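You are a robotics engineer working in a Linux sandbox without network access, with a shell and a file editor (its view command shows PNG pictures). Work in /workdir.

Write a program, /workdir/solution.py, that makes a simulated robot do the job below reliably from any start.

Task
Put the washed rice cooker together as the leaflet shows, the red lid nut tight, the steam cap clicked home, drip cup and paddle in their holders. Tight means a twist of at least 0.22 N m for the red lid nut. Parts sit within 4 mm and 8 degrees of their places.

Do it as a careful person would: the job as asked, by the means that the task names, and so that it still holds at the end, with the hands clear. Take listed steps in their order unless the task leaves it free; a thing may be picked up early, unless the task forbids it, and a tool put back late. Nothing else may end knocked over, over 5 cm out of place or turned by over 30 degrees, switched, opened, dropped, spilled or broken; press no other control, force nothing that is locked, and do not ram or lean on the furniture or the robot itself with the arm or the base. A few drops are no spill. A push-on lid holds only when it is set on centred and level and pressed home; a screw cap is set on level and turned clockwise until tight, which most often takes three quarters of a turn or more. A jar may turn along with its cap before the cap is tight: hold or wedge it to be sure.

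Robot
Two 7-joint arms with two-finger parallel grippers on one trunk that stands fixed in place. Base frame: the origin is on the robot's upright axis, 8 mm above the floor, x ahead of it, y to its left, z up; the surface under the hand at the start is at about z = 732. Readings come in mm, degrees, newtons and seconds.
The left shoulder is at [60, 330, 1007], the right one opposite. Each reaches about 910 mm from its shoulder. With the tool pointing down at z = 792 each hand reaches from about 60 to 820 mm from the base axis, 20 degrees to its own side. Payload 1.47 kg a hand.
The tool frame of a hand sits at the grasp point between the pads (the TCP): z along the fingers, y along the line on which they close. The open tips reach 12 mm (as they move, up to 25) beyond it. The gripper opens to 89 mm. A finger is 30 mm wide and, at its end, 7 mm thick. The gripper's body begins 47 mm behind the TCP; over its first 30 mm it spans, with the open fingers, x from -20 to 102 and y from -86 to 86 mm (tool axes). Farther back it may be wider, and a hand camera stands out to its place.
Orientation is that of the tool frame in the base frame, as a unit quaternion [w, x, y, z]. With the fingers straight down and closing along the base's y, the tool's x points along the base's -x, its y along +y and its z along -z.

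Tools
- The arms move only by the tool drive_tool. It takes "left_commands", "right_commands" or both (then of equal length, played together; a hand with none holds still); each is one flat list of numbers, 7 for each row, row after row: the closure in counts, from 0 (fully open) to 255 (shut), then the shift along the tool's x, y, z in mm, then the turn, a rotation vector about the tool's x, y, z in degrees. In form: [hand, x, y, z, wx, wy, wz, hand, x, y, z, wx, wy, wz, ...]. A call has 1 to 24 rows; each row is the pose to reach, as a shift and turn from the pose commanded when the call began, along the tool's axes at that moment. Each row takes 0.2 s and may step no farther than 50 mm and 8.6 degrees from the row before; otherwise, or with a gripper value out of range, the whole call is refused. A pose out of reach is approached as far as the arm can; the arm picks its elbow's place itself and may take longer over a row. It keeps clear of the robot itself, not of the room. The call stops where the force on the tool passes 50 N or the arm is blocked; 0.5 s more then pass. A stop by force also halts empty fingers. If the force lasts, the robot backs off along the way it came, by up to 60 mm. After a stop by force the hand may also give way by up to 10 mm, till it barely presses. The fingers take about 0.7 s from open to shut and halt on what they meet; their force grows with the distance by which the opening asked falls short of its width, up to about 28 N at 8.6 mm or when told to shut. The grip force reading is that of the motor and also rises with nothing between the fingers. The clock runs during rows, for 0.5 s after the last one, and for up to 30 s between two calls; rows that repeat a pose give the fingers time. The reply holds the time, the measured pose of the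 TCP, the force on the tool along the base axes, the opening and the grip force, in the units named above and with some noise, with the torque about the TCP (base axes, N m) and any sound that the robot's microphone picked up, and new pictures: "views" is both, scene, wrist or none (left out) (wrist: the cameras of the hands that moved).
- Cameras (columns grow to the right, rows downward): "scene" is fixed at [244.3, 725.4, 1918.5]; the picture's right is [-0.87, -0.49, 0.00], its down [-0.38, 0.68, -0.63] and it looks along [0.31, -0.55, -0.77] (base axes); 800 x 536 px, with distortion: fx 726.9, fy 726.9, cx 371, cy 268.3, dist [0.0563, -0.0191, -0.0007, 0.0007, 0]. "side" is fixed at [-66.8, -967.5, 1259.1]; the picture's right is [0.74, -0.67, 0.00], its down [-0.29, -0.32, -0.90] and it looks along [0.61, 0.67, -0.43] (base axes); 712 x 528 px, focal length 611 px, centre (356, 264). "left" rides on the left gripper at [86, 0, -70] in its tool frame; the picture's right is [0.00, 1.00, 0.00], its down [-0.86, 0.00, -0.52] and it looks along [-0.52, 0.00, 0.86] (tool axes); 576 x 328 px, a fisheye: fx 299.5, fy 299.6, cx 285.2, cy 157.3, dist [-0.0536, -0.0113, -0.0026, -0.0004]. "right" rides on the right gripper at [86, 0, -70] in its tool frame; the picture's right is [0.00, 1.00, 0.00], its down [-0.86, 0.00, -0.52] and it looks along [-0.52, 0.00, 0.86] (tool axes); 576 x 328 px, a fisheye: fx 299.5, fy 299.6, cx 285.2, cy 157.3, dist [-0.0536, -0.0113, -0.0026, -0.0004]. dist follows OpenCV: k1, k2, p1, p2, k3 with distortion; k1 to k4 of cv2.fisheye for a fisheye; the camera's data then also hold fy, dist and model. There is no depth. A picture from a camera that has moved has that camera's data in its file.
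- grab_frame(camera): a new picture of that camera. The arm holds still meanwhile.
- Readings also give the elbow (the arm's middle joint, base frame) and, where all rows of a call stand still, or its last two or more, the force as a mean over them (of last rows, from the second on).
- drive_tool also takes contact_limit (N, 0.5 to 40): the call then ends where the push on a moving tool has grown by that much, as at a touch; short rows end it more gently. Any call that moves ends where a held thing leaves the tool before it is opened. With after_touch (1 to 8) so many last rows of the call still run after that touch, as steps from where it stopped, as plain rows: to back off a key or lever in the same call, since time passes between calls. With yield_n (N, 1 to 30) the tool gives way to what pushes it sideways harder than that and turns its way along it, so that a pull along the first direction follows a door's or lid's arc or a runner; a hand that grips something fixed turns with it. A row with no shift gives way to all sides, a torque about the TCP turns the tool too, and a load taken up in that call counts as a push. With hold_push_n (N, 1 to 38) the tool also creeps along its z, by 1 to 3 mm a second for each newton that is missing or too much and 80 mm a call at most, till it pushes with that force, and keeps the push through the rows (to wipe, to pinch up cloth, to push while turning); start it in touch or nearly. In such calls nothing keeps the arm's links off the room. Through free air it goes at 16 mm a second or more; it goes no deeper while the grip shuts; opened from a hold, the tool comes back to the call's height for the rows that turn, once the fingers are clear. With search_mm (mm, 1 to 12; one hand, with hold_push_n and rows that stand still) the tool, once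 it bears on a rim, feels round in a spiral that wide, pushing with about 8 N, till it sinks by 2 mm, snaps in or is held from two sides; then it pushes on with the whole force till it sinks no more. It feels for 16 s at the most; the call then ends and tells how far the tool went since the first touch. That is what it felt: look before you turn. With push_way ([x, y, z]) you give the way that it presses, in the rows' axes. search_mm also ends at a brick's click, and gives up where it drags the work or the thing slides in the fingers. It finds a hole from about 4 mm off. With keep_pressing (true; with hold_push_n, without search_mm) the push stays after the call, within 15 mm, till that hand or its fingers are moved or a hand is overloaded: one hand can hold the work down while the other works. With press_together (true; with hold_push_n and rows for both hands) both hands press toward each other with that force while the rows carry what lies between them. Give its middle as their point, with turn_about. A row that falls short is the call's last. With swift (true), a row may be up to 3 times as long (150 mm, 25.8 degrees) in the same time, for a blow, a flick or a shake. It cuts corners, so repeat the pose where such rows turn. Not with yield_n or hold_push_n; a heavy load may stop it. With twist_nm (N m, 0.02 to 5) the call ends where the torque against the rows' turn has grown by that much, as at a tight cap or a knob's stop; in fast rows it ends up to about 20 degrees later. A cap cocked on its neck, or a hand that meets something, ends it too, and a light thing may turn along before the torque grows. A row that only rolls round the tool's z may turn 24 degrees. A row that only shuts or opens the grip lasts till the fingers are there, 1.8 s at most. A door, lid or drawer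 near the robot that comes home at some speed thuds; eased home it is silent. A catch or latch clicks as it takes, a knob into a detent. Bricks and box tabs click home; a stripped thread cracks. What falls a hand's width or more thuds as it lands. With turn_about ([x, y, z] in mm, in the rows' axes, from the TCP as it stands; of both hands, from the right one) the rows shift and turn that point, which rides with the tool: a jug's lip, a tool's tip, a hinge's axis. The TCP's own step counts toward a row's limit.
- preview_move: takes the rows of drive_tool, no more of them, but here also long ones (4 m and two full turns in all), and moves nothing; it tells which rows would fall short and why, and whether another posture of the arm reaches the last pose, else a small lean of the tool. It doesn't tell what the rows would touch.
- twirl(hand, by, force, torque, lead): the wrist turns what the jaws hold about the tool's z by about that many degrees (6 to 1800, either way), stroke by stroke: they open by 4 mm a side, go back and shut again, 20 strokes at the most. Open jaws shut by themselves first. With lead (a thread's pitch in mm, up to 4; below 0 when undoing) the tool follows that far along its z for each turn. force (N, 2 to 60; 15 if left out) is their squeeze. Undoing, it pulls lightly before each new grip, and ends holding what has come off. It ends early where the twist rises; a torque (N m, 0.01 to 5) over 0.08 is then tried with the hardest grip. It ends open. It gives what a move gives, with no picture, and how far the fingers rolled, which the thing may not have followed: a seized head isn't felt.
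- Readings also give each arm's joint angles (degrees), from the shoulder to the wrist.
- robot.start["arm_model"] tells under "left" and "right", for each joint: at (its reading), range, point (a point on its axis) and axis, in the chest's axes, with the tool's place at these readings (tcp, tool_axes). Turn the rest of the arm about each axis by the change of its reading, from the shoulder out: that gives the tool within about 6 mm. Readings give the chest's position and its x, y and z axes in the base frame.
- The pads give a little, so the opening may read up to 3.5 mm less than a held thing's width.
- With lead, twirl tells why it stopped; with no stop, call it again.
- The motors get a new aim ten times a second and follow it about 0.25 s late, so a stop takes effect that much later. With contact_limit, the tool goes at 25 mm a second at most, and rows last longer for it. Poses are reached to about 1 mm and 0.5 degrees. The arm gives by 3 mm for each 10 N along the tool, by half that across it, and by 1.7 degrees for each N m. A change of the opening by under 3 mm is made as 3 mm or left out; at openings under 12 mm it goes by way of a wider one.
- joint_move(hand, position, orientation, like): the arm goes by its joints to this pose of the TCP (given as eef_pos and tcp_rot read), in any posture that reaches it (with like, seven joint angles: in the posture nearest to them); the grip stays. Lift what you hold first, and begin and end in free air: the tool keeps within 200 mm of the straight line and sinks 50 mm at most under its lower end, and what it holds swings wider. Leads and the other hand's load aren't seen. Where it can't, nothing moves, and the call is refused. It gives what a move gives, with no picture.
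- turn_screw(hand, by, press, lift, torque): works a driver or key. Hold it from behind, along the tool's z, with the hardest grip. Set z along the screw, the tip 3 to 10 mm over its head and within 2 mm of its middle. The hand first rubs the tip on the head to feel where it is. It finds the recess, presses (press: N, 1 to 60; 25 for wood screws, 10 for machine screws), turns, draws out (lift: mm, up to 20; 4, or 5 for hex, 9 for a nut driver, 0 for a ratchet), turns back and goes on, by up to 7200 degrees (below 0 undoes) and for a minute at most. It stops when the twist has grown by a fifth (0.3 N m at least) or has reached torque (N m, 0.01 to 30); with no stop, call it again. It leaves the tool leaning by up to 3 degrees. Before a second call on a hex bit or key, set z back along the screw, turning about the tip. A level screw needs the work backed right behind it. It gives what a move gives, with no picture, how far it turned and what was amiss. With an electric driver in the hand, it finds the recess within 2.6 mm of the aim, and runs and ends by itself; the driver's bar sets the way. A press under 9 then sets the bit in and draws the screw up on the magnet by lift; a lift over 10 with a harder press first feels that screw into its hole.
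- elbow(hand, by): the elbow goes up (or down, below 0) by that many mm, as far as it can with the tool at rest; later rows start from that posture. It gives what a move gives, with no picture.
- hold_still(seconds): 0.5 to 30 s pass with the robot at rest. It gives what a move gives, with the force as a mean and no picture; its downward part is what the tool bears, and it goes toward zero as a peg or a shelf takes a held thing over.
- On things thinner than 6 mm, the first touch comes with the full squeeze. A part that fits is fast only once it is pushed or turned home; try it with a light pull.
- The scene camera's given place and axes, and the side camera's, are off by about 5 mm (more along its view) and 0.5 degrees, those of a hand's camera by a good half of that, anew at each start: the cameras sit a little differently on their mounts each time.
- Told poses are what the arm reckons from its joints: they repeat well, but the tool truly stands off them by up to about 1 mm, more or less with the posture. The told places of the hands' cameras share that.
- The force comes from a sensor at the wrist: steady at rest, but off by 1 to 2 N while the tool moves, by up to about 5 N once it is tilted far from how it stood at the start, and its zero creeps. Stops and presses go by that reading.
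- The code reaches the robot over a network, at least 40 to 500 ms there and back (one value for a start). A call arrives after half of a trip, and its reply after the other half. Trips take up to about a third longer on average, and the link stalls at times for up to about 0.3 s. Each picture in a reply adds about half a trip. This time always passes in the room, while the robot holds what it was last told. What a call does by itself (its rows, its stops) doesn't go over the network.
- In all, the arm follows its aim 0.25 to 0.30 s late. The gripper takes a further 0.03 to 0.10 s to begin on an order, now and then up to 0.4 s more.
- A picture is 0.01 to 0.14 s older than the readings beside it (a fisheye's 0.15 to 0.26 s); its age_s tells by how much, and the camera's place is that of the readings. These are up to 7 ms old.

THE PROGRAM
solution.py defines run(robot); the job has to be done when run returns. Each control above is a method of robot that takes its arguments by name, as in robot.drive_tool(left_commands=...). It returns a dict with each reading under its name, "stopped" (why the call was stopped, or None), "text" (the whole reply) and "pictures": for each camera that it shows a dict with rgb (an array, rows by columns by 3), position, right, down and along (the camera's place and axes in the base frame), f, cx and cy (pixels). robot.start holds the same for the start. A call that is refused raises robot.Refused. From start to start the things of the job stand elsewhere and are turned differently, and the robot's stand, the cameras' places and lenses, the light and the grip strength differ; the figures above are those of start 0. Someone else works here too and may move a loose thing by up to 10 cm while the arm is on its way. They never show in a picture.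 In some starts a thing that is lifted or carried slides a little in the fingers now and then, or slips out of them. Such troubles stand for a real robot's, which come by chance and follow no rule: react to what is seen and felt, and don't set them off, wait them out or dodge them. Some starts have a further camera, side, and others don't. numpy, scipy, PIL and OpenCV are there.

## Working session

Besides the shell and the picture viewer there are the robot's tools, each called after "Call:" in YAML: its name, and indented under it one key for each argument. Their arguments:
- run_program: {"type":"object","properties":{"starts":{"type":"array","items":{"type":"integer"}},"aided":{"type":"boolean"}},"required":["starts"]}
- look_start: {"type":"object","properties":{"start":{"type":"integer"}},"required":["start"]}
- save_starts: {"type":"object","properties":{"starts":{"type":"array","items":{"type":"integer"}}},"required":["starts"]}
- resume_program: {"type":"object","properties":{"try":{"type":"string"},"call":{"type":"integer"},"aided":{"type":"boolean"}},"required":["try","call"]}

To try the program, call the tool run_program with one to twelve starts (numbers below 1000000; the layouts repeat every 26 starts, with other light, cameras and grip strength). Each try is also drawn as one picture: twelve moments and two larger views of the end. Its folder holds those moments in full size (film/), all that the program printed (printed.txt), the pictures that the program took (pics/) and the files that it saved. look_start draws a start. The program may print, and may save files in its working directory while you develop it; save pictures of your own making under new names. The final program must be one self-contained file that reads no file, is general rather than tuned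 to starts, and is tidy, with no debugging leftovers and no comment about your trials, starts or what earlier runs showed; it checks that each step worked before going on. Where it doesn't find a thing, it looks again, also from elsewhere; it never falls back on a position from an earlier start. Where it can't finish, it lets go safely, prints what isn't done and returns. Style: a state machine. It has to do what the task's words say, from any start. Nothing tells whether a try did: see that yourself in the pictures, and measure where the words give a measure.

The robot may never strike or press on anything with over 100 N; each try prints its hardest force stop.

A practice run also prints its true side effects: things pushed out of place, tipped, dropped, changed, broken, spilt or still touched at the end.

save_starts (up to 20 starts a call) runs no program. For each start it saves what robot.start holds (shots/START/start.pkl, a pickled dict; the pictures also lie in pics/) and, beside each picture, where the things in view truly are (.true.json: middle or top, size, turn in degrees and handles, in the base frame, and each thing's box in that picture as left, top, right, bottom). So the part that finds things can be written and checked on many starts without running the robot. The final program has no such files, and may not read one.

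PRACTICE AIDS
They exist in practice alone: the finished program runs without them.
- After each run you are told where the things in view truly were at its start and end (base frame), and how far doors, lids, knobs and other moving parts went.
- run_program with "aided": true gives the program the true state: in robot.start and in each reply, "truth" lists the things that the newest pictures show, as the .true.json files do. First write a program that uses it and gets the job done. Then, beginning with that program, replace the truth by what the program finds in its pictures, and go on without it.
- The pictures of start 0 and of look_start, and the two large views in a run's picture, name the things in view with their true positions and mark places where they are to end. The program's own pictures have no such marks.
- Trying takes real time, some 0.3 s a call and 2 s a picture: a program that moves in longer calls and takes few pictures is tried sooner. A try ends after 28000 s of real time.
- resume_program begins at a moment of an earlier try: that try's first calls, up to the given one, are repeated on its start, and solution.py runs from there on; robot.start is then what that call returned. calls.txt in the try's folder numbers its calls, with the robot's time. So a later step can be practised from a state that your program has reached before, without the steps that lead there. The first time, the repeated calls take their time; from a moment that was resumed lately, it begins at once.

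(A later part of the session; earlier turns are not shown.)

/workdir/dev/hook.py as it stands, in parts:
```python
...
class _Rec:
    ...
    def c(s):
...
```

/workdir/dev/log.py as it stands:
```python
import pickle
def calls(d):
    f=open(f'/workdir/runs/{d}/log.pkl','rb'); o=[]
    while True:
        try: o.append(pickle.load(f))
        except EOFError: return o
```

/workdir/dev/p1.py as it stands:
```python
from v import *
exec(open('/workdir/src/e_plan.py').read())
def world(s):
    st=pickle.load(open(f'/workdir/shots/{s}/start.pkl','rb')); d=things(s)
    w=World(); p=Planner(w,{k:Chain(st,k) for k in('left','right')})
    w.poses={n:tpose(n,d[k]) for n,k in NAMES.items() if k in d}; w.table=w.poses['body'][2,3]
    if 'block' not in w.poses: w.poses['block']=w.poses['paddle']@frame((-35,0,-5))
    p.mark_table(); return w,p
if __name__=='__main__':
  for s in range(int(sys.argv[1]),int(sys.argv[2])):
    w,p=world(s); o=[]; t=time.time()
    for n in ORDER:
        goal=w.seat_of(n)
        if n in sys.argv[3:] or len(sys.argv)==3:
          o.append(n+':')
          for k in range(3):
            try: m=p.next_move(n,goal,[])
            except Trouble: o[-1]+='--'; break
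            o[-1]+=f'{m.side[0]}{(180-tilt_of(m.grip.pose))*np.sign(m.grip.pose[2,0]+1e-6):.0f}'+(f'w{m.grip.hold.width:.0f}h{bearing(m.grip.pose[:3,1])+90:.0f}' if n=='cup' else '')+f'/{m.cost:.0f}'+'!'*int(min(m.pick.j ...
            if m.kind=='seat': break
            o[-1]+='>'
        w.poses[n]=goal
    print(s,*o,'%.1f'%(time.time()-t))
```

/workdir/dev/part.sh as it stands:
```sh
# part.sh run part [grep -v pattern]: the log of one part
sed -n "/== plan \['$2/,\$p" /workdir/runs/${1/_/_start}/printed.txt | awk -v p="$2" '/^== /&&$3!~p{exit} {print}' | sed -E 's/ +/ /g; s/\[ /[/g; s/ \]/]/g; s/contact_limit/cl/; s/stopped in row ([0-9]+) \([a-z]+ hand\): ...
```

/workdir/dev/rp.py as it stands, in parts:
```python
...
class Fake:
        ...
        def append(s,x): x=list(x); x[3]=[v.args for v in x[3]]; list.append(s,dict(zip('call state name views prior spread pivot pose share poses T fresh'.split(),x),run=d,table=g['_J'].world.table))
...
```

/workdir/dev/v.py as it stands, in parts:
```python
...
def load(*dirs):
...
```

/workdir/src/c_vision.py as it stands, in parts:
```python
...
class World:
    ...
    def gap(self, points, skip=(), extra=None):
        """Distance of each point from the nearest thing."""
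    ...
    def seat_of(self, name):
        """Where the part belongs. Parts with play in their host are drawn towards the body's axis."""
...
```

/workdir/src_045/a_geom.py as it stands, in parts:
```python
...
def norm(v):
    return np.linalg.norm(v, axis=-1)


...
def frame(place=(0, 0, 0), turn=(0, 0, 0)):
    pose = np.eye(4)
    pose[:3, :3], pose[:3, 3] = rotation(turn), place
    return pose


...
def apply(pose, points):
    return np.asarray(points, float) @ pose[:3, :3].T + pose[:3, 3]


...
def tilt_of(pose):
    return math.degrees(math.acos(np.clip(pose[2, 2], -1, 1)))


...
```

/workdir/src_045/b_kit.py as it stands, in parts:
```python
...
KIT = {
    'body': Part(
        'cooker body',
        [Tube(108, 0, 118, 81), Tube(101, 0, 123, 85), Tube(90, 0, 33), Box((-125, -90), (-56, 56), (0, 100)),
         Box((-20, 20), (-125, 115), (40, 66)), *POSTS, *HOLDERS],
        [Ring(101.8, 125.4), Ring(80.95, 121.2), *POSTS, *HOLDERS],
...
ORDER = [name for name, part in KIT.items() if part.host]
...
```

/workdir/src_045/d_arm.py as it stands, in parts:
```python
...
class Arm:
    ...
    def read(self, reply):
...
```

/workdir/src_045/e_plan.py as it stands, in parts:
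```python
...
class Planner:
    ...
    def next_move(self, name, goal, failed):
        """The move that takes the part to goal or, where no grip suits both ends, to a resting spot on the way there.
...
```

```bash
cd /workdir; bash dev/part.sh 045_93 cup '^ \.[0-9]' 220 | head -80; cat dev/ft2.py; cat dev/crops.py
```

```text
== plan ['cup'] call 534 t 834
 move right relay w 22 lean 65 cost 9.2 [-11. 80. 4. 39. 82. 35. -105.] [65. 66. -3. 62. -82. 54. 120.]
== approach ['cup'] call 534 t 834
 track approach cup 0.81 d [3. -1.7 -0.1] [0 0 0.2] err [-0.1 0.9 1.] yaw 0.3 tilt 0.0/0 | prior err [-3.1 2.6 1.1] yaw 0.1 tilt 0.0/0
== grasp ['cup'] call 538 t 846
== carry ['cup'] call 544 t 856
Trouble: the right arm was stopped on its way: stopped in row 10 (right hand): the held thing left the tool; the commanded pose is now the measured one
== recover ['cup'] call 545 t 860
== search ['cup'] call 547 t 862
== plan ['cup'] call 567 t 899
 move right relay w 49 lean 104 cost 14.7 [-5. 66. -2. 57. -27. 34. 53.] [12. 37. -2. 107. -56. 21. 91.]
== approach ['cup'] call 567 t 899
 track approach cup 0.69 d [0 0.2 0.5] [0 0 0.8] err [0.2 1.2 0.1] yaw 0.1 tilt 90.0/89 | prior err [0.2 0.9 -0.5] yaw -0.7 tilt 90.0/89
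== grasp ['cup'] call 570 t 916
== carry ['cup'] call 576 t 926
== set_down ['cup'] call 577 t 931
== search ['cup'] call 582 t 938
 track follow body 0.76 d [0.5 0.1 0.7] [0 0 -0.] err [-0.4 0.8 0.2] yaw -0.2 tilt 0.0/0 | prior err [-0.9 0.7 -0.5] yaw -0.2 tilt 0.0/0
== plan ['cup'] call 601 t 976
 move right relay w 49 lean -35 cost 10.5 [14. 36. -4. 113. -157. 24. 168.] [52. 59. 0 73. -38. 19. -125.]
== approach ['cup'] call 601 t 976
 track approach cup 0.64 d [0.2 -0.3 -0.1] [0 0 0.1] err [-0.4 0.6 -1.6] yaw 88.8 tilt 90.0/89 | prior err [-0.6 0.9 -1.5] yaw 88.7 tilt 90.0/89
== grasp ['cup'] call 604 t 996
== carry ['cup'] call 611 t 1008
== set_down ['cup'] call 616 t 1033
== plan ['cup'] call 620 t 1040
 move left seat w 50 lean 0 cost 1.3 [5. 22. 0 120. 0 39. 35.] [17. 32. 0 94. 0 54. 115.]
== approach ['cup'] call 622 t 1046
 track approach cup 0.47 d [-0.7 -0.4 -0.1] [0 0 1.7] err [0.5 1.1 0.] yaw 0.7 tilt 0.0/89 | prior err [1.2 1.5 0.1] yaw -1.0 tilt 0.0/89
== grasp ['cup'] call 626 t 1050
== carry ['cup'] call 632 t 1062
== align ['cup'] call 633 t 1066
 track see_held cup 0.67 d [0 -0.1 -0.1] [0.9 -1.7 0.1] err [0.1 1.5 -0.] yaw 0.4 tilt 2.0/89 | prior err [0.5 2.2 -0.3] yaw 0.6 tilt 0.1/89
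 hunt cup 0.63 err [0.2 1.3 -0.3] yaw 0.3 tilt 2.0/89
 track sight body 0.82 d [0.6 0.2 -0.2] [0 0 -0.2] err [-0.3 1. -0.7] yaw -0.4 tilt 0.0/0 | prior err [-0.9 0.7 -0.5] yaw -0.2 tilt 0.0/0
== lower ['cup'] call 635 t 1067
== align ['cup'] call 639 t 1072
 track see_held cup 0.61 d [-0.2 -0.1 0.3] [0.2 0 0.3] err [0.2 1.3 0.3] yaw -0.3 tilt 0.6/89 | prior err [0.4 1.5 0.5] yaw 0.0 tilt 0.4/89
 hunt cup 0.63 err [0.2 1.1 0.] yaw -0.3 tilt 0.7/89
 track sight body 0.78 d [-0.2 -0.7 -0.1] [0 0 -0.] err [-0.4 0.3 -0.8] yaw -0.4 tilt 0.0/0 | prior err [-0.3 1. -0.7] yaw -0.4 tilt 0.0/0
== lower ['cup'] call 641 t 1073
== release ['cup'] call 651 t 1084
== check ['cup'] call 653 t 1087
 track sight body 0.74 d [0.3 0.3 0.2] [0 0. 0.1] err [-0.1 0.6 -0.7] yaw -0.3 tilt 0.0/0 | prior err [-0.4 0.3 -0.8] yaw -0.4 tilt 0.0/0
 track sight cup 0.52 d [0.2 0 -0.1] [0 0 -0.1] err [-0.3 0.8 -1.4] yaw -0.5 tilt 0.0/89 | prior err [-0.5 0.8 -1.3] yaw -0.4 tilt 0.0/89
== advance ['cup'] call 655 t 1088
The drip cup is in place.
"""python ft2.py run:first_call_of_search:part ..."""
from ft import *
from log import calls
exec(open('/workdir/src/e_plan.py').read())
def case(a):
    d,c,n=a.split(':'); d=d.replace('_','_start'); c=int(c); f=f'cache/ft2_{a}.pkl'
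    C=[x for x in calls(d) if not isinstance(x[2],str)]; T={}
    g=views_of(d,c,c+22)[:3]
    for k,kw,r in C[:int(g[-1].name)+1]:
        if r.get('pictures'): T.update({SHORT[t['name']]:t for t in r.get('truth',[]) if t['name'] in SHORT})
    w=World(); w.table=T['body']['foot_top_z'][0]
    for m,t in T.items():
        if t['tilt']<10 and m!=n: w.poses[m]=frame((*t['centre'][:2],t['foot_top_z'][0]),(0,0,t['yaw']+90))@frame(-vec(*MID[m])*(1,1,0))
        elif m!=n: w.poses[m]=frame(t['centre'])@frame(-vec(*MID[m]))
    w.poses.setdefault('block',w.poses['paddle']@inv(KIT['paddle'].on_block))
    ax=g[0].pose; around=ax[:3,3]+ax[:3,2]*(w.table+20-ax[2,3])/ax[2,2]
    return n,g,w,around,T[n],C[0][2]
if __name__=='__main__':
  for a in sys.argv[1:]:
    n,g,w,around,t,st=case(a); t0=time.time()
    p,m=w.find_fallen(n,g,around,230)
    print(a,'m%.2f'%m,p is not None and ('e%.0f'%norm(apply(p,MID[n])-t['centre']),'t%d/%d'%(tilt_of(p),t['tilt']),'hov%.0f'%w.unsettled(n,p)),'%.0fs'%(time.time()-t0),end=' ')
    if m>.5:
        P=Planner(w,{k:Chain(st,k) for k in('left','right')}); w.poses[n]=p; P.area=np.float32([(450,-650),(880,-650),(880,400),(450,400)])
        try: mv=P.next_move(n,w.seat_of(n),[]); print(mv.side,mv.kind,round(mv.cost,1),end='')
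        except Trouble as e: print(e,end='')
    print(flush=True)
"""python crops.py run name from to: zoomed crops round the true place of a part"""
from v import *
from log import calls
def views_of(d,a=0,b=10**6):
    C=[x for x in calls(d) if not isinstance(x[2],str)]; out=[]; P={'left':[],'right':[]}; M={}
    for i,(k,kw,r) in enumerate(C):
        if k=='grab_frame' and kw['camera'] in P:
            s=kw['camera']; h=C[i-1][2]
            if len(P[s])<4:
                P[s].append((r['pictures'][s],hand_of(h,s)))
                if len(P[s])==4: M[s]=camera_mount(P[s])[0]
            elif a<=i<=b:
                v=View(r['pictures'][s],hand_of(h,s),h[s+'_width'],M[s]); v.rgb=r['pictures'][s]['rgb']; v.name=str(i); v.T={SHORT[t['name']]:t for t in r.get('truth',[]) if t['name'] in SHORT}; out.append(v)
    return out
if __name__=='__main__':
    tiles=[]
    for a in sys.argv[1:]:
        d,n,f,t=a.split(':'); V=[v for v in views_of(d.replace('_','_start'),int(f),int(t)) if n in v.T]
        V.sort(key=lambda v:norm(v.pose[:3,3]-v.T[n]['centre']))
        for v in V[:6]:
            c=np.array(v.T[n]['centre']); u=v.project(c); k=260/(70*300/norm(c-v.pose[:3,3]))
            im=cv2.warpAffine((255*(v.rgb/255.)**.65).astype(np.uint8),np.array([[k,0,130-k*u[0]],[0,k,130-k*u[1]]]),(260,260),flags=cv2.INTER_CUBIC)
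            cv2.putText(im,'%s t%d d%d'%(v.name,v.T[n]['tilt'],norm(c-v.pose[:3,3])),(3,14),0,.45,(255,0,255)); tiles.append(im)
        print(v.T[n])
    tile(tiles,6)
```

```bash
cd /workdir/dev; timeout 500 python -u crops.py 045_93:cup:534:540 045_93:cup:582:604 045_93:cup:620:660
```

```text
{'name': 'drip cup', 'centre': [934.0, -373.0, 757.0], 'size': [22.0, 50.0, 48.0], 'yaw': -59.0, 'tilt': 0, 'foot_top_z': [733.0, 781.0]}
{'name': 'drip cup', 'centre': [681.0, -240.0, 744.0], 'size': [22.0, 50.0, 48.0], 'yaw': 89.0, 'tilt': 89, 'foot_top_z': [732.0, 755.0]}
{'name': 'drip cup', 'centre': [633.0, 147.0, 808.0], 'size': [22.0, 50.0, 48.0], 'yaw': -82.0, 'tilt': 89, 'foot_top_z': [782.0, 833.0]}
```

View /workdir/dev/a.png

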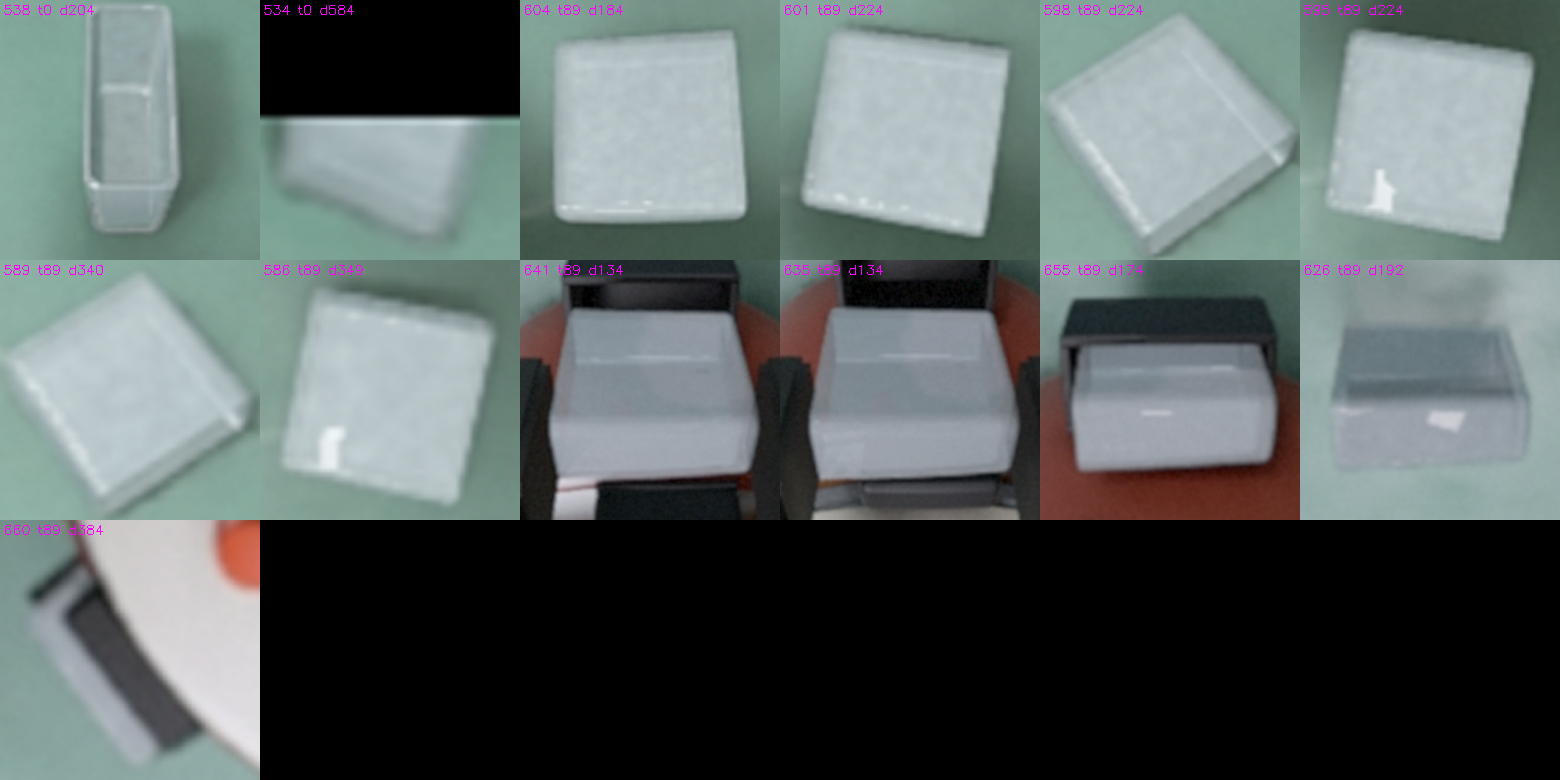

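```bash
cd /workdir; cat dev/p3.py; cat dev/hook.py | head -150; ls runs | wc -l; ls runs | sed 's/_start.*//' | sort | uniq -c | tr '\n' ' '; du -sh runs; df -h /workdir | tail -1
```

```text
from p1 import *
rng=np.random.default_rng(int(sys.argv[1]))
for n in sys.argv[3:]:
  for ri,rest in enumerate(KIT[n].rests):
    if tilt_of(rest)<1: continue
    o=[]; t=time.time()
    for k in range(int(sys.argv[2])):
        s=rng.integers(26); w,p=world(s); a=w.poses[n][:3,3].copy()
        for m in ORDER[:ORDER.index(n)]: w.poses[m]=w.seat_of(m)
        goal=w.seat_of(n)
        while True:
            q=a+(goal[:3,3]-a)*rng.random()+rng.normal(0,50,3); q[2]=w.table
            w.poses[n]=frame(q,(0,0,rng.uniform(0,360)))@rest
            if w.gap(apply(w.poses[n],KIT[n].hull),(n,)).min()>3: break
        o.append('[%d g%.0f]'%(s,w.gap(apply(w.poses[n],KIT[n].hull),(n,)).min()))
        for k in range(5):
            try: m=p.next_move(n,goal,[])
            except Trouble: o[-1]+='--'; break
            o[-1]+=f'{m.side[0]}{(180-tilt_of(m.grip.pose))*np.sign(m.grip.pose[2,0]+1e-6):.0f}/{m.cost:.0f}'+'!'*int(min(m.pick.joints[5],m.put.joints[5])<10); w.poses[n]=m.put.pose
            if m.kind=='seat': break
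            o[-1]+='>(%.0f)'%tilt_of(m.put.pose)
    print(n,ri,'%.0f'%tilt_of(rest),*o,'%.0fs'%(time.time()-t),flush=True)

# ================= dev hook
import pickle as _pk, time as _time, sys as _sys, traceback as _tb
np.set_printoptions(precision=1, suppress=True, linewidth=220)
_NAMES={'body':'rice cooker body','pot':'inner pot','insert':'steaming insert','gasket':'grey sealing gasket','plate':'steel pressure plate','lid':'cream lid shell','nut':'red lid nut','cap':'black steam cap','pin':'red float pin','weight':'pressure weight','paddle':'rice paddle','cup':'drip cup','block':'draining block'}
_SHORT={v:k for k,v in _NAMES.items()}
_MID={'body':(-8.5,2.5,74.5),'plate':(9.5,0,26.5),'pot':(0,0,56),'insert':(0,0,31),'gasket':(0,0,7),'lid':(0,0,20),'nut':(0,0,12),'cap':(0,0,13),'pin':(0,0,15),'weight':(0,0,13),'paddle':(0,0,82.5),'cup':(0,0,24),'block':(0,0,21)}
class _Rec:
    def __init__(s, robot, save=True):
        s.r=robot; s.Refused=robot.Refused; s.start=robot.start; s.n=0; s.T={}; s.t=0; s.fresh=set()
        s.f=open('log.pkl','wb') if save else None; s.dump(('start',{},dict(robot.start))); s.truth(robot.start)
    def dump(s,x):
        if s.f: _pk.dump(x,s.f); s.f.flush()
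    def truth(s,r):
        if 'truth' in r and r.get('pictures'):
            s.fresh={_SHORT.get(t['name']) for t in r['truth']}; s.T.update({_SHORT[t['name']]:t for t in r['truth'] if t['name'] in _SHORT})
    def __getattr__(s,k):
        def f(**kw):
            try: r=getattr(s.r,k)(**kw)
            except s.Refused as e: s.dump((k,kw,str(e))); print('    REFUSED',k,str(e)[:150]); raise
            s.n+=1; s.dump((k,kw,dict(r))); s.truth(r); s.t=r.get('time',s.t)
            side=kw.get('hand') or ('left' if 'left_commands' in kw else 'right')
            if k in('drive_tool','joint_move'):
                o={a:b for a,b in kw.items() if a in('contact_limit','twist_nm','yield_n','hold_push_n')}
                c=kw.get(side+'_commands')
                print('      .%d'%s.n,side[0],np.array(c[-7:]) if c else 'J %s'%np.round(r[side+'_joint angles']).astype(int),o or '',np.array(r[side+'_eef_pos']),'F',np.array(r[side+'_contact_force']),'T%.2f'%r[side+'_wrist_torque'][2],'w',r[side+'_width'],(r['stopped'] or '')[:70],*[l for l in r['text'].splitlines() if 'heard' in l])
            return r
        return f
def _err(n,pose):
    t=_R.T.get(n)
    if t is None or pose is None: return '-' if pose is None else '@%s'%pose[:3,3]
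    per=360/len(KIT[n].turns); e=apply(pose,_MID[n])-t['centre']
    return 'err %s yaw %.1f tilt %.1f/%d%s'%(e,((bearing(pose[:3,0])-t['yaw']-90+per/2)%per-per/2)*(per>20),tilt_of(pose),t['tilt'],'' if n in _R.fresh else ' stale')
def _patch():
    tr,fi=World.track,World.find
    def track(s,n,views,prior,spread,pivot=frame()):
        p,sh=tr(s,n,views,prior,spread,pivot); d=inv(prior@pivot)@p@pivot
        print('   track',_sys._getframe(1).f_code.co_name,n,'%.2f'%sh,'d',d[:3,3],turn_of(d),_err(n,p),'| prior',_err(n,prior)); _LOG.append((_R.n,_sys._getframe(1).f_code.co_name,n,views,prior,spread,pivot,p,sh,dict(s.poses),dict(_R.T),set(_R.fresh))) if _KEEP else 0
        return p,sh
    def find(s,n,*a,**k):
        p,m=fi(s,n,*a,**k); (m>0) and print('   find',n,'%.2f'%m,_err(n,p)); return p,m
    fp,hu=World.find_propped,World.hunt
    def find_propped(s,n,*a,**k):
        p,m=fp(s,n,*a,**k); print('   find',n,'%.2f'%m,_err(n,p),'propped'); return p,m
    def hunt(s,n,*a,**k):
        p,m=hu(s,n,*a,**k); (_sys._getframe(1).f_code.co_name in('see_held','follow','sight')) and print('   hunt',n,'%.2f'%m,_err(n,p)); return p,m
    World.find_propped,World.hunt=find_propped,hunt
    World.track,World.find=track,find
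    import inspect
    for k in _STATES:
        def wrap_(k,f):
            def g(s,*a):
                print('==',k,s.todo[:1],'call',_R.n,'t %.0f'%_R.t,'cpu %.0f'%_time.process_time())
                n0=s.todo[0] if s.todo else None; r=f(s,*a)
                if k=='inspect':
                    q=inv(s.world.poses['body'])@s.world.poses[n0]; T=_R.T; B=frame(T['body']['centre'],(0,0,T['body']['yaw']+90))@frame(-vec(*_MID['body'])) if T else None
                    print('   INSP',n0,'est',apply(q,_MID[n0])[:2],'tilt %.1f'%tilt_of(q),'true',T and apply(inv(B),T[n0]['centre'])[:2],T and T[n0]['tilt'])
                if k=='plan' and s.todo and s.move: m=s.move; print('   move',m.side,m.kind,'w',m.grip.hold.width,'lean %.0f'%((180-tilt_of(m.grip.pose))*np.sign(m.grip.pose[2,0]+1e-6)),'cost %.1f'%m.cost,m.pick.joints.round(),m.put.joints.round())
                return r
            return g
        if hasattr(Job,k): setattr(Job,k,wrap_(k,getattr(Job,k)))
_STATES='survey take_nut advance look_again plan approach search grasp carry set_down align lower tighten run_down centre click press release check inspect recover put_back give_up finish recentre press_cap leave_nut put_aside turn_cup poise'.split()
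def _inject():
    rng=np.random.default_rng(int(_R.start['left_eef_pos'][0]*10)+_SEED); carry=Job.carry; left=dict(_DROP)
    def c(s):
        mode=left.pop(s.name,None); arm=s.arm
        if mode=='tumble':
            p=(arm.pose@s.held)[:3,3]; sp=min(s.planner.free_spots(s.name),key=lambda q:norm(q[:3,3]-arm.chain.shoulder-(560,0,-270)))[:3,3]
            for k in range(60):
                h=shifted(tool(bearing(sp-arm.chain.shoulder)+rng.uniform(-80,80),rng.uniform(40,75))@spin(rng.choice([-1,1])*rng.uniform(90,170)),sp+(0,0,55+k))
                j,st=arm.chain.solve([h])
                if np.isfinite(st[0]) and s.planner.arm_gap(arm.side,h[None],j,70,(s.name,))[0]>12: break
            s.travel(arm,h); arm.fingers(70); arm.fingers(0); s.check_hold()
        if mode=='slip':
            ferry,swing=arm.ferry,arm.swing
            def f(a,b,**o):
                if norm((a[0]-b[0])[:2,3])<100: return ferry(a,b,**o)
                del arm.ferry; t=rng.uniform(.1,1); print('   INJECT at %.2f'%t)
                P,J=arm.chain.between(a,b,np.array([t])); ferry(a,(P[0],J[0])); arm.fingers(arm.width+12); arm.fingers(0); s.check_hold()
            arm.ferry=f
        return carry(s)
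    Job.carry=c; fin=Job.finish
    def f(s):
        if _DROP and _SKIP and len(s.todo)>1: print('Not done: SKIP',s.todo.pop(0)); s.failures=0; s.failed_moves=[]; return s.plan
        return fin(s)
    Job.finish=f
_SKIP=False; _DROP={}; _SEED=0; _PRE=False
_LOG=[]; _KEEP=False; _ONLY=None
def run(robot, save=True):
    global _R,_J
    if 'arm_model' not in robot.start: robot.start.update(ARM_MODEL)
    _R=_Rec(robot,save); _inject(); _patch(); _J=Job(_R)
    if _ONLY: _J.todo=list(_ONLY)
    if _PRE:
        for a in _J.arms.values(): a.closure=1; a.fingers(OPEN)
        def stock(views):
            w=_J.world; w.table=_R.T['body']['foot_top_z'][0]; _R.grab_frame(camera='scene')
            for n,t in _R.T.items(): w.poses[n]=frame((*t['centre'][:2],t['foot_top_z'][0]),(0,0,t['yaw']+90))@frame(-vec(*_MID[n])*(1,1,0))
            if 'block' not in w.poses: w.poses['block']=w.poses['paddle']@inv(KIT['paddle'].on_block)
            _J.done=ORDER[:ORDER.index(_ONLY[0])]
            for n in _J.done: w.poses.setdefault(n,w.seat_of(n))
        _J.world.take_stock=stock
        def area(): _J.planner.area=np.float32([(450,-650),(880,-650),(880,400),(450,400)])
        _J.planner.mark_table=area
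    try: _J.run()
    except Exception: print(_tb.format_exc())
    o=[]
    if _R.T:
        _R.grab_frame(camera='scene'); T=_R.T
        def seat(n): return frame() if n=='body' else seat(KIT[n].host)@KIT[n].seat
        B=frame(T['body']['centre'],(0,0,T['body']['yaw']+90))@frame(-vec(*_MID['body'])); B[2,3]=T['body']['foot_top_z'][0]
        for n in [n for n in ORDER if n in T]:
            e=norm(apply(inv(B),T[n]['centre'])-apply(seat(n),_MID[n]))
            if e>2.9 or T[n]['tilt']>3: o.append('%s %.1f/%d'%(n,e,T[n]['tilt']))
    print('END',_J.todo[:1],'t%.0f'%_R.t,*o)
    if save: print(' '*2600)
137
      1 003       1 004       2 006       1 007       2 008       1 009       1 010       1 011       1 012       3 013       2 014      12 016       2 017       1 018       1 019       4 020       1 021      12 022       2 023       1 024       1 025       1 026       1 027       1 028       1 029      10 030       4 031      10 032       1 033       4 034       2 035       1 036       1 037       1 038      10 039       1 040      12 041       4 042       5 043       4 044      10 045 6.8G	runs
/dev/vda        252G   12G   70G  14% /
```

```bash
cd /workdir; cat src/d_arm.py
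```

```text
# ---------------------------------------------------------------- the arms

OPEN = 88.8
CAMERA_AT = vec(86, 0, -70)
CAMERA_ALONG = vec(-.52, 0, .86)
PAD = vec(0, 0, 15)
STRAIGHT_WRIST = 10


def tip_reach(opening):
    """How far the fingertips stand beyond the TCP: they swing forward as they close."""
    return math.sqrt(55 ** 2 - (opening / 2 - 9) ** 2) - 30.5


OPEN_FINGERS = [Line([(x, side * y, z) for x, y, z in corners]) for side in (-1, 1) for corners in (
    [(14, 44, 10), (-14, 44, 10), (-14, 44.1, -24)], [(15, 47, 10.75), (15, 55, 10.75)],
    [(15, 52.2, 11), (15, 52.2, -4)])]


def finger_boxes(opening):
    """What the fingers hide from their camera, in the tool frame."""
    tip, pad = tip_reach(opening), opening / 2
    return [Box((-x, x), sorted((side * (pad + inner), side * (pad + outer))), (tip - back, tip - front))
            for side in (-1, 1)
            for x, inner, outer, front, back in
            ((15.5, 0, 10, 0, 40), (17, 3, 16, 22, 60), (19, 8, 25, 42, 75), (19, 8, 50, 60, 80))]


def hand_spheres(opening):
    """The hand as spheres (x, y, z, radius) in the tool frame."""
    tip, pad = tip_reach(opening), opening / 2
    finger = [(x, pad + 4, tip - back, 4) for x in (-12, 0, 12) for back in (3, 14)]
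    finger += [(x, pad + 6, tip - 28, 6) for x in (-10, 10)]
    finger += [(x, y, z, r) for x in (-10, 10) for y, z, r in
               ((pad + 10, tip - 45, 8), (pad + 24, tip - 60, 10), (pad / 2 + 45, -68, 16))]
    spheres = finger + [(x, -y, z, r) for x, y, z, r in finger]
    spheres += [(0, y, -68, 22) for y in (-24, 0, 24)]
    spheres += [(0, 0, -112, 42), (48, 0, -92, 24), (86, 0, -68, 23), (88, 0, -95, 25), (-38, 0, -148, 36),
                (0, 0, -165, 48), (0, 0, -215, 50), (0, 0, -260, 50)]
    return np.array(spheres, float)


class Chain:
    """Kinematics of one arm, for many postures at once."""

    def __init__(self, start, side):
        model = start['arm_model'][side]
        chest = shifted(frame(), start['chest position'])
        chest[:3, :3] = np.transpose(start['chest axes'])
        self.zero = vec(*model['at'])
        self.low, self.high = np.transpose(model['range'])
        self.points = apply(chest, model['point'])
        self.axes = unit(np.array(model['axis']) @ chest[:3, :3].T)
        self.tool = chest @ frame(model['tcp'], turn_of(np.transpose(model['tool_axes'])))
        self.shoulder = self.points[0]
        self.roll_sense = round(self.axes[6] @ self.tool[:3, 2])

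    def forward(self, joints):
        """Tool poses, and a point and the direction of each joint's axis."""
        pose = np.tile(np.eye(4), (len(joints), 1, 1))
        points, axes = [], []
        for point, axis, angle in zip(self.points, self.axes, (joints - self.zero).T):
            points.append(pose[:, :3, :3] @ point + pose[:, :3, 3])
            axes.append(pose[:, :3, :3] @ axis)
            step = np.tile(np.eye(4), (len(joints), 1, 1))
            step[:, :3, :3] = rotation(angle[:, None] * axis)
            step[:, :3, 3] = point - step[:, :3, :3] @ point
            pose = pose @ step
        return pose @ self.tool, np.stack(points, 1), np.stack(axes, 1)

    def between(self, start, end, shares):
        """Poses and joints at these shares of the way by the joints from one (pose, joints) to another."""
        weights = np.c_[1 - shares, shares]
        poses, joints = map(np.array, zip(start, end))
        offsets = (poses - self.forward(joints)[0])[:, :3, 3]
        return shifted(self.forward(weights @ joints)[0], weights @ offsets), weights @ joints

    def solve(self, poses, seed=None, rise=0):
        """Elbow-up joint angles for the poses, and how strained each is (inf: out of reach, or when raised by rise)."""
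        poses = np.asarray(poses)
        joints = np.zeros((len(poses), 7)) + (vec(0, 10, 0, 90, 0, 60, 0) if seed is None else seed)
        if seed is None:
            joints[:, 0] = self.axes[0, 2] * bearing(poses[:, :3, 3] - 200 * poses[:, :3, 2] - self.shoulder)
        ease = vec(1, 1, .05, 1, 1, 1, 3)
        for _ in range(45):
            now, points, axes = self.forward(joints)
            miss = np.c_[poses[:, :3, 3] - now[:, :3, 3],
                         200 * np.radians(turn_of(poses[:, :3, :3] @ now[:, :3, :3].transpose(0, 2, 1)))]
            if norm(miss).max() < .05:
                break
            slopes = np.concatenate([np.cross(axes, now[:, None, :3, 3] - points), 200 * axes], 2)
            eased = slopes * ease[:, None]
            step = eased @ np.linalg.solve(slopes.transpose(0, 2, 1) @ eased + 50 * np.eye(6), miss[..., None])
            step = np.degrees(step[..., 0])
            step *= np.minimum(1, 15 / (np.abs(step[:, :6]).max(1, keepdims=True) + 1e-9))
            joints += step
            joints[:, 6] = wrap(joints[:, 6])
            joints[:, :6] = np.clip(joints[:, :6], self.low[:6], self.high[:6])
        reach = np.maximum(norm(points[:, 5] - self.shoulder), norm(points[:, 5] + rise * UP - self.shoulder))
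        room = np.minimum(joints - self.low, self.high - joints).min(1)
        strain = (np.maximum(reach - 590, 0) / 35) ** 2 + (np.maximum(300 - reach, 0) / 50) ** 2 \
            + (joints[:, 4] / 90) ** 2 + (joints[:, 6] / 130) ** 2 + (np.maximum(joints[:, 5] - 110, 0) / 30) ** 2 \
            + np.clip((2 * STRAIGHT_WRIST - joints[:, 5]) / STRAIGHT_WRIST, 0, 2.5)
        return joints, np.where((norm(miss) < .5) & (reach < (643 if rise else 647)) & (room > 6), strain, np.inf)


class Arm:
    """One arm: its latest readings, the pose that it was last told, and its moves."""

    def __init__(self, robot, side):
        self.robot, self.side = robot, side
        self.chain = Chain(robot.start, side)
        self.closure, self.heard = 0, ''
        self.read(robot.start)
        self.aim = self.pose

    def read(self, reply):
        w, x, y, z = reply[self.side + '_tcp_rot']
        self.pose = frame(reply[self.side + '_eef_pos'], Rotation.from_quat([x, y, z, w]).as_rotvec(degrees=True))
        self.joints = vec(*reply[self.side + '_joint angles'])
        self.force = vec(*reply[self.side + '_contact_force'])
        self.torque = vec(*reply[self.side + '_wrist_torque'])
        self.width = reply[self.side + '_width']
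        self.stopped = reply['stopped'] or ('out of reach' if 'out of reach' in reply['text'] else None)
        self.heard += ' '.join(line for line in reply['text'].splitlines() if 'heard' in line)

    def drive(self, poses, **options):
        rows = [[self.closure, *step[:3, 3], *turn_of(step)] for step in inv(self.aim) @ np.array(poses)]
        self.read(self.robot.drive_tool(**{self.side + '_commands': np.ravel(rows).tolist()}, **options))
        self.aim = self.pose if self.stopped else poses[-1]

    def glide(self, goal, stride=20, twist=6, point=vec(0, 0, 0), **options):
        """Goes to goal with point (tool frame) on a straight line; tells whether it got there without a stop."""
        start = self.aim
        shift, turn = apply(goal, point) - apply(start, point), turn_of(inv(start) @ goal)
        count = max(1, math.ceil(max(norm((goal - start)[:3, 3]) / stride, norm(turn) / twist)))
        poses = [shifted(start @ frame(point, turn * t), shift * t) @ frame(-point)
                 for t in np.arange(1, count + 1) / count]
        for first in range(0, count, 24):
            self.drive(poses[first:first + 24], **options)
            if self.stopped:
                return False
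        return True

    def nudge(self, shift, stride=20, **options):
        return self.glide(shifted(self.aim, shift), stride, **options)

    def settle(self, goal, point):
        """Works off the joints' friction until the readings put point (tool frame) where goal has it."""
        for gain in (.8, .6, .5, .5, .5):
            miss, turn = apply(goal, point) - apply(self.pose, point), turn_of(inv(self.pose) @ goal)
            if norm(miss[:2]) < .45 and abs(miss[2]) < 1 and norm(turn) < .6:
                return
            if norm(miss) > 8:
                raise Trouble('the %s arm does not get to its place' % self.side)
            aim = self.aim @ frame(point, turn * gain * (norm(turn) > .3)) @ frame(-vec(*point))
            self.glide(shifted(aim, miss * gain))

    def reach(self, goal, point):
        self.glide(goal)
        self.settle(goal, point)

    def sink(self, goal, limit, stride=4, up=UP):
        """Goes straight against up to goal's level; tells whether something that bears limit stopped it."""
        for _ in range(4):
            before = self.pose
            if self.nudge((goal - self.pose)[:3, 3] @ up * up, stride, contact_limit=limit):
                return False
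            if (before - self.pose)[:3, 3] @ up < 1:
                break
        return True

    def screw(self, angle, twist, pitch=0, **options):
        """Rolls the hand by angle, following a thread; tells whether it got there without a stop."""
        steps = np.linspace(0, angle, 1 + max(1, math.ceil(abs(angle) / twist)))[1:]
        self.drive([self.aim @ frame((0, 0, pitch * step / 360), (0, 0, step)) for step in steps], **options)
        return not self.stopped

    def swing(self, pose, joints, splits=3):
        """Goes to pose by the joints, in halves where the robot refuses the whole way."""
        x, y, z, w = Rotation.from_matrix(pose[:3, :3]).as_quat().tolist()
        try:
            self.read(self.robot.joint_move(hand=self.side, position=pose[:3, 3].tolist(),
                                            orientation=[w, x, y, z], like=joints.tolist()))
        except self.robot.Refused:
            if not splits:
                raise
            middle = (self.joints + joints) / 2
            self.swing(self.chain.forward(middle[None])[0][0], middle, splits - 1)
            self.swing(pose, joints, splits - 1)
        self.aim = self.pose if self.stopped else pose
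        self.check_way()

    def ferry(self, start, end, **options):
        """Goes from one (pose, joints) to another, starting and ending softly so that a load is not shaken loose."""
        probe, _ = self.chain.between(start, end, np.linspace(0, 1, 11))
        steps = inv(probe[:-1]) @ probe[1:]
        count = 3 + 10 * max(norm(steps[:, :3, 3]).max() / 20, norm(turn_of(steps)).max() / 4.5)
        legs = math.ceil(count / 24)
        eased = np.sin(np.linspace(0, math.pi / 2, 1 + math.ceil(count / legs))[1:]) ** 2
        for leg in range(legs):
            self.drive(self.chain.between(start, end, (leg + eased) / legs)[0], **options)
            self.check_way()

    def check_way(self):
        if self.stopped:
            raise Trouble('the %s arm was stopped on its way: %s' % (self.side, self.stopped))

    def fingers(self, opening):
        closure = round(float(np.clip(255 * (1 - opening / OPEN), 0, 255)))
        if closure != self.closure:
            self.closure = closure
            self.drive([self.aim])

    def picture(self):
        self.read(self.robot.hold_still(seconds=.5))
        return self.robot.grab_frame(camera=self.side)['pictures'][self.side]
```

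```bash
cd /workdir/dev; cat log.py; cat p1.py; cat > slips.py <<'E'
import glob,re,os
for d in sorted(glob.glob('/workdir/runs/*')):
    f=d+'/printed.txt'
    if not os.path.exists(f): continue
    L=open(f).read().splitlines()
    if any('INJECT' in l for l in L): continue
    st=''; out=[]
    for i,l in enumerate(L):
        if l.startswith('== '): st=' '.join(l.split()[1:3])
        if 'held thing left' in l and l.strip().startswith('.'):
            out.append('%s %s'%(st,re.findall(r'\[[^\]]*\]',l)[1]))
    end=[l for l in L if l.startswith('END')]
    if out: print(os.path.basename(d),' | '.join(out),'=>',end[-1][:70] if end else '')
E
python slips.py | tr -s ' '
```

```text
import pickle
def calls(d):
    f=open(f'/workdir/runs/{d}/log.pkl','rb'); o=[]
    while True:
        try: o.append(pickle.load(f))
        except EOFError: return o
from v import *
exec(open('/workdir/src/e_plan.py').read())
def world(s):
    st=pickle.load(open(f'/workdir/shots/{s}/start.pkl','rb')); d=things(s)
    w=World(); p=Planner(w,{k:Chain(st,k) for k in('left','right')})
    w.poses={n:tpose(n,d[k]) for n,k in NAMES.items() if k in d}; w.table=w.poses['body'][2,3]
    if 'block' not in w.poses: w.poses['block']=w.poses['paddle']@frame((-35,0,-5))
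    p.mark_table(); return w,p
if __name__=='__main__':
  for s in range(int(sys.argv[1]),int(sys.argv[2])):
    w,p=world(s); o=[]; t=time.time()
    for n in ORDER:
        goal=w.seat_of(n)
        if n in sys.argv[3:] or len(sys.argv)==3:
          o.append(n+':')
          for k in range(3):
            try: m=p.next_move(n,goal,[])
            except Trouble: o[-1]+='--'; break
            o[-1]+=f'{m.side[0]}{(180-tilt_of(m.grip.pose))*np.sign(m.grip.pose[2,0]+1e-6):.0f}'+(f'w{m.grip.hold.width:.0f}h{bearing(m.grip.pose[:3,1])+90:.0f}' if n=='cup' else '')+f'/{m.cost:.0f}'+'!'*int(min(m.pick.joints[5],m.put.joints[5])<10); w.poses[n]=m.put.pose
            if m.kind=='seat': break
            o[-1]+='>'
        w.poses[n]=goal
    print(s,*o,'%.1f'%(time.time()-t))
017_start23 carry ['pot'] [813.9 198. 936.5] | carry ['pot'] [840.4 324.6 971.2] => END todo ['pot', 'insert', 'gasket', 'plate', 'lid', 'nut', 'cap', 'pi
020_start19 carry ['paddle'] [672.2 65.9 915.3] => END todo ['paddle', 'cup'] t 835.4
022_start0 carry ['gasket'] [ 582.5 -363. 948.7] => END [] t765 paddle 5.8/6
022_start12 carry ['pot'] [ 672.5 -68.7 1051.3] => END ['pot'] t583 pot 62.6/34 insert 243.4/0 gasket 286.0/0 plate 308.7
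022_start3 carry ['gasket'] [ 490.1 -391.9 806.3] => END ['paddle'] t981 pot 3.3/0 paddle 628.5/1 cup 553.2/0
022_start4 carry ['cap'] [719.9 -57.5 952.4] => END ['cap'] t620 cap 415.6/180 pin 494.9/0 weight 360.7/0 paddle 600.5
022_start8 carry ['plate'] [ 778.4 -466. 904. ] | carry ['plate'] [ 780.3 -464.9 917.6] => END [] t1159 pot 3.0/0 insert 3.9/0 pin 205.4/83 paddle 4.4/5
030_start39 carry ['cup'] [519.7 156.2 919.8] | grasp ['cup'] [528.3 163.7 818.2] => END [] t1795 paddle 4.1/1 cup 0.8/89
030_start40 align ['pot'] [ 652.1 66.9 1013.9] | carry ['weight'] [738.8 240.5 880.1] | carry ['paddle'] [612.3 225.8 924.8] | grasp ['paddle'] [725.9 183.8 819.5] => END [] t1345 paddle 3.3/0
030_start41 grasp ['nut'] [534.1 311. 804. ] | carry ['pin'] [666.4 164.3 988.1] | grasp ['pin'] [682.4 315.1 795.3] | carry ['paddle'] [ 750.3 204. 1107.8] | grasp ['paddle'] [803.6 288.4 767.8] | carry ['paddle'] [791.4 303.1 868.9] => END [] t1461 paddle 3.0/1
030_start45 carry ['nut'] [635.2 73.7 892.1] | carry ['paddle'] [ 583. 0.5 1013.1] => END [] t1308 paddle 5.8/6
030_start46 carry ['weight'] [714.8 215.3 836.2] | grasp ['weight'] [559.4 186.3 818.2] => END [] t1047 paddle 4.0/1
031_start29 lower ['pot'] [ 663.3 -315. 1043.6] => END [] t235 insert 278.0/0 gasket 334.3/0 plate 323.2/0 lid 512.4/0 nu
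031_start40 grasp ['pot'] [860.4 241.5 953.4] | align ['pot'] [ 653.7 35.1 1068.1] => END [] t217 insert 258.4/0 gasket 285.7/0 plate 355.4/0 lid 486.5/0 nu
032_start49 align ['pot'] [ 673.6 47.3 1064.4] | grasp ['weight'] [662.8 381.7 825.8] => END [] t1056 paddle 3.9/2
032_start59 grasp ['weight'] [684. 184.6 828.5] => END [] t1006 insert 3.4/0 paddle 3.4/2
032_start60 grasp ['gasket'] [ 578. -342.8 820.5] => END [] t1147 pot 3.0/0 pin 3.1/0 paddle 3.8/3
039_start61 align ['pot'] [ 649.3 75.6 1051.2] | carry ['pin'] [684.7 145.9 988.9] | carry ['cup'] [ 867.2 -419.4 998. ] => END [] t1781 insert 3.7/0 paddle 635.9/1
039_start63 grasp ['insert'] [631. 19.9 838.9] => END ['paddle'] t1041 pin 3.4/0 paddle 250.9/88 cup 558.3/0
039_start64 grasp ['nut'] [629.1 208.9 818.6] | carry ['pin'] [609.5 181.3 998.1] | grasp ['paddle'] [627.9 71. 803.1] => END [] t1455 paddle 3.6/1
039_start65 carry ['insert'] [528.9 61.6 938.9] | carry ['weight'] [666.1 87.9 893.8] => END [] t911 paddle 3.4/2
041_start75 carry ['cup'] [ 557.1 276. 1007.4] => END [] t1139 paddle 3.0/1
041_start80 carry ['gasket'] [ 505. -338.6 932.8] => END [] t1061 paddle 3.6/1
045_start88 grasp ['gasket'] [ 621.5 -452.5 832.3] | carry ['weight'] [662.4 221.8 851.5] | carry ['weight'] [715.8 292.4 917.8] => END [] t1115 paddle 3.8/1
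045_start89 carry ['insert'] [629.1 21.9 917.2] | carry ['cup'] [ 785.9 -552.7 997.4] => END ['cup'] t1682 paddle 3.8/2 cup 380.2/89
045_start93 carry ['lid'] [ 688.1 -313.2 934.4] | carry ['cup'] [ 905.3 -384.3 992.8] => END [] t1097 paddle 3.0/1 cup 1.5/89
045_start96 carry ['nut'] [701.8 -30.6 968.6] => END ['nut'] t766 nut 259.8/0 cap 578.6/0 pin 522.1/0 weight 338.0/0 pa
045_start97 carry ['gasket'] [ 597.7 -369.1 875.3] | carry ['weight'] [725.8 157.7 862.8] => END [] t1161 paddle 3.5/1
```

```bash
cd /workdir/dev; cat > p7.py <<'E'
"""share of fallen poses with a plan: python p7.py seed count parts"""
from p1 import *
for n in sys.argv[3:]:
  for ri,rest in enumerate(KIT[n].rests or [frame()]):
    rng=np.random.default_rng(int(sys.argv[1])); o=[]; t=time.time(); N=int(sys.argv[2])
    for k in range(N):
        s=rng.integers(26); w,p=world(s); a=w.poses[n][:3,3].copy()
        for m in ORDER[:ORDER.index(n)]: w.poses[m]=w.seat_of(m)
        goal=w.seat_of(n)
        while True:
            q=a+(goal[:3,3]-a)*rng.random()+rng.normal(0,110,3); q[2]=w.table
            w.poses[n]=frame(q,(0,0,rng.uniform(0,360)))@rest
            g=w.gap(apply(w.poses[n],KIT[n].hull),(n,)).min()
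            if g>2 and 380<q[0]<1000: break
        try: m=p.next_move(n,goal,[])
        except Trouble: o.append('[%d g%.0f %.0f,%.0f r%.0f]'%(s,g,q[0],q[1],min(norm((q-c.shoulder)[:2]) for c in p.chains.values())))
    print(n,ri,'t%.0f'%tilt_of(rest),'%d/%d'%(len(o),N),*o[:7],'%.0fs'%(time.time()-t),flush=True)
E
(timeout 560 python -u p7.py 1 30 nut cap paddle > /tmp/a.txt &  timeout 560 python -u p7.py 1 30 pin weight cup > /tmp/b.txt; wait); cat /tmp/a.txt /tmp/b.txt
```

```text
nut 0 t0 2/30 [18 g128 853,-23 r850] [8 g5 707,-317 r647] 23s
nut 1 t90 2/30 [20 g4 591,-39 r605] [24 g10 800,0 r810] 120s
nut 2 t180 2/30 [1 g4 705,-240 r651] [8 g4 707,-317 r647] 155s
cap 0 t0 2/30 [8 g19 797,-95 r774] [18 g12 797,-181 r752] 27s
cap 1 t48 2/30 [8 g19 797,-95 r774] [18 g15 797,-181 r752] 65s
cap 2 t90 2/30 [8 g18 797,-95 r774] [18 g19 797,-181 r752] 161s
pin 0 t0 1/30 [19 g3 770,-99 r747] 21s
pin 1 t83 1/30 [19 g3 770,-99 r747] 120s
pin 2 t180 1/30 [19 g3 770,-99 r747] 145s
weight 0 t0 6/30 [12 g29 754,-299 r695] [13 g24 760,-70 r747] [17 g9 779,1 r790] [8 g97 870,-75 r850] [24 g18 787,9 r794] [11 g51 790,-93 r768] 24s
weight 1 t90 5/30 [12 g27 754,-299 r695] [13 g21 760,-70 r747] [17 g7 779,1 r790] [8 g92 870,-75 r850] [24 g17 787,9 r794] 128s
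```

```bash
cd /workdir; ls runs/045_start89 runs/045_start89/film | head -40; cat start0/pics/000_scene.true.json 2>/dev/null | head -c 600; ls shots/0 shots/0/pics; python -c "
import json;d=json.load(open('shots/0/pics/000_scene.true.json'));print([ (t['name']) for t in (d if isinstance(d,list) else d['things'])])"
```

```text
runs/045_start89:
calls.txt
film
film.png
log.pkl
pics
printed.txt
solution.py

runs/045_start89/film:
00_0s.png
01_67s.png
02_115s.png
03_167s.png
04_262s.png
05_403s.png
06_619s.png
07_810s.png
08_1002s.png
09_1178s.png
10_1470s.png
11_1682s.png
shots/0:
pics
start.pkl

shots/0/pics:
000_left.json
000_left.png
000_left.true.json
000_right.json
000_right.png
000_right.true.json
000_scene.json
000_scene.png
000_scene.true.json
000_side.json
000_side.png
000_side.true.json
['rice cooker body', 'inner pot', 'steaming insert', 'grey sealing gasket', 'steel pressure plate', 'cream lid shell', 'pressure weight', 'red float pin', 'drip cup', 'rice paddle', 'red lid nut', 'black steam cap', 'draining block']
```

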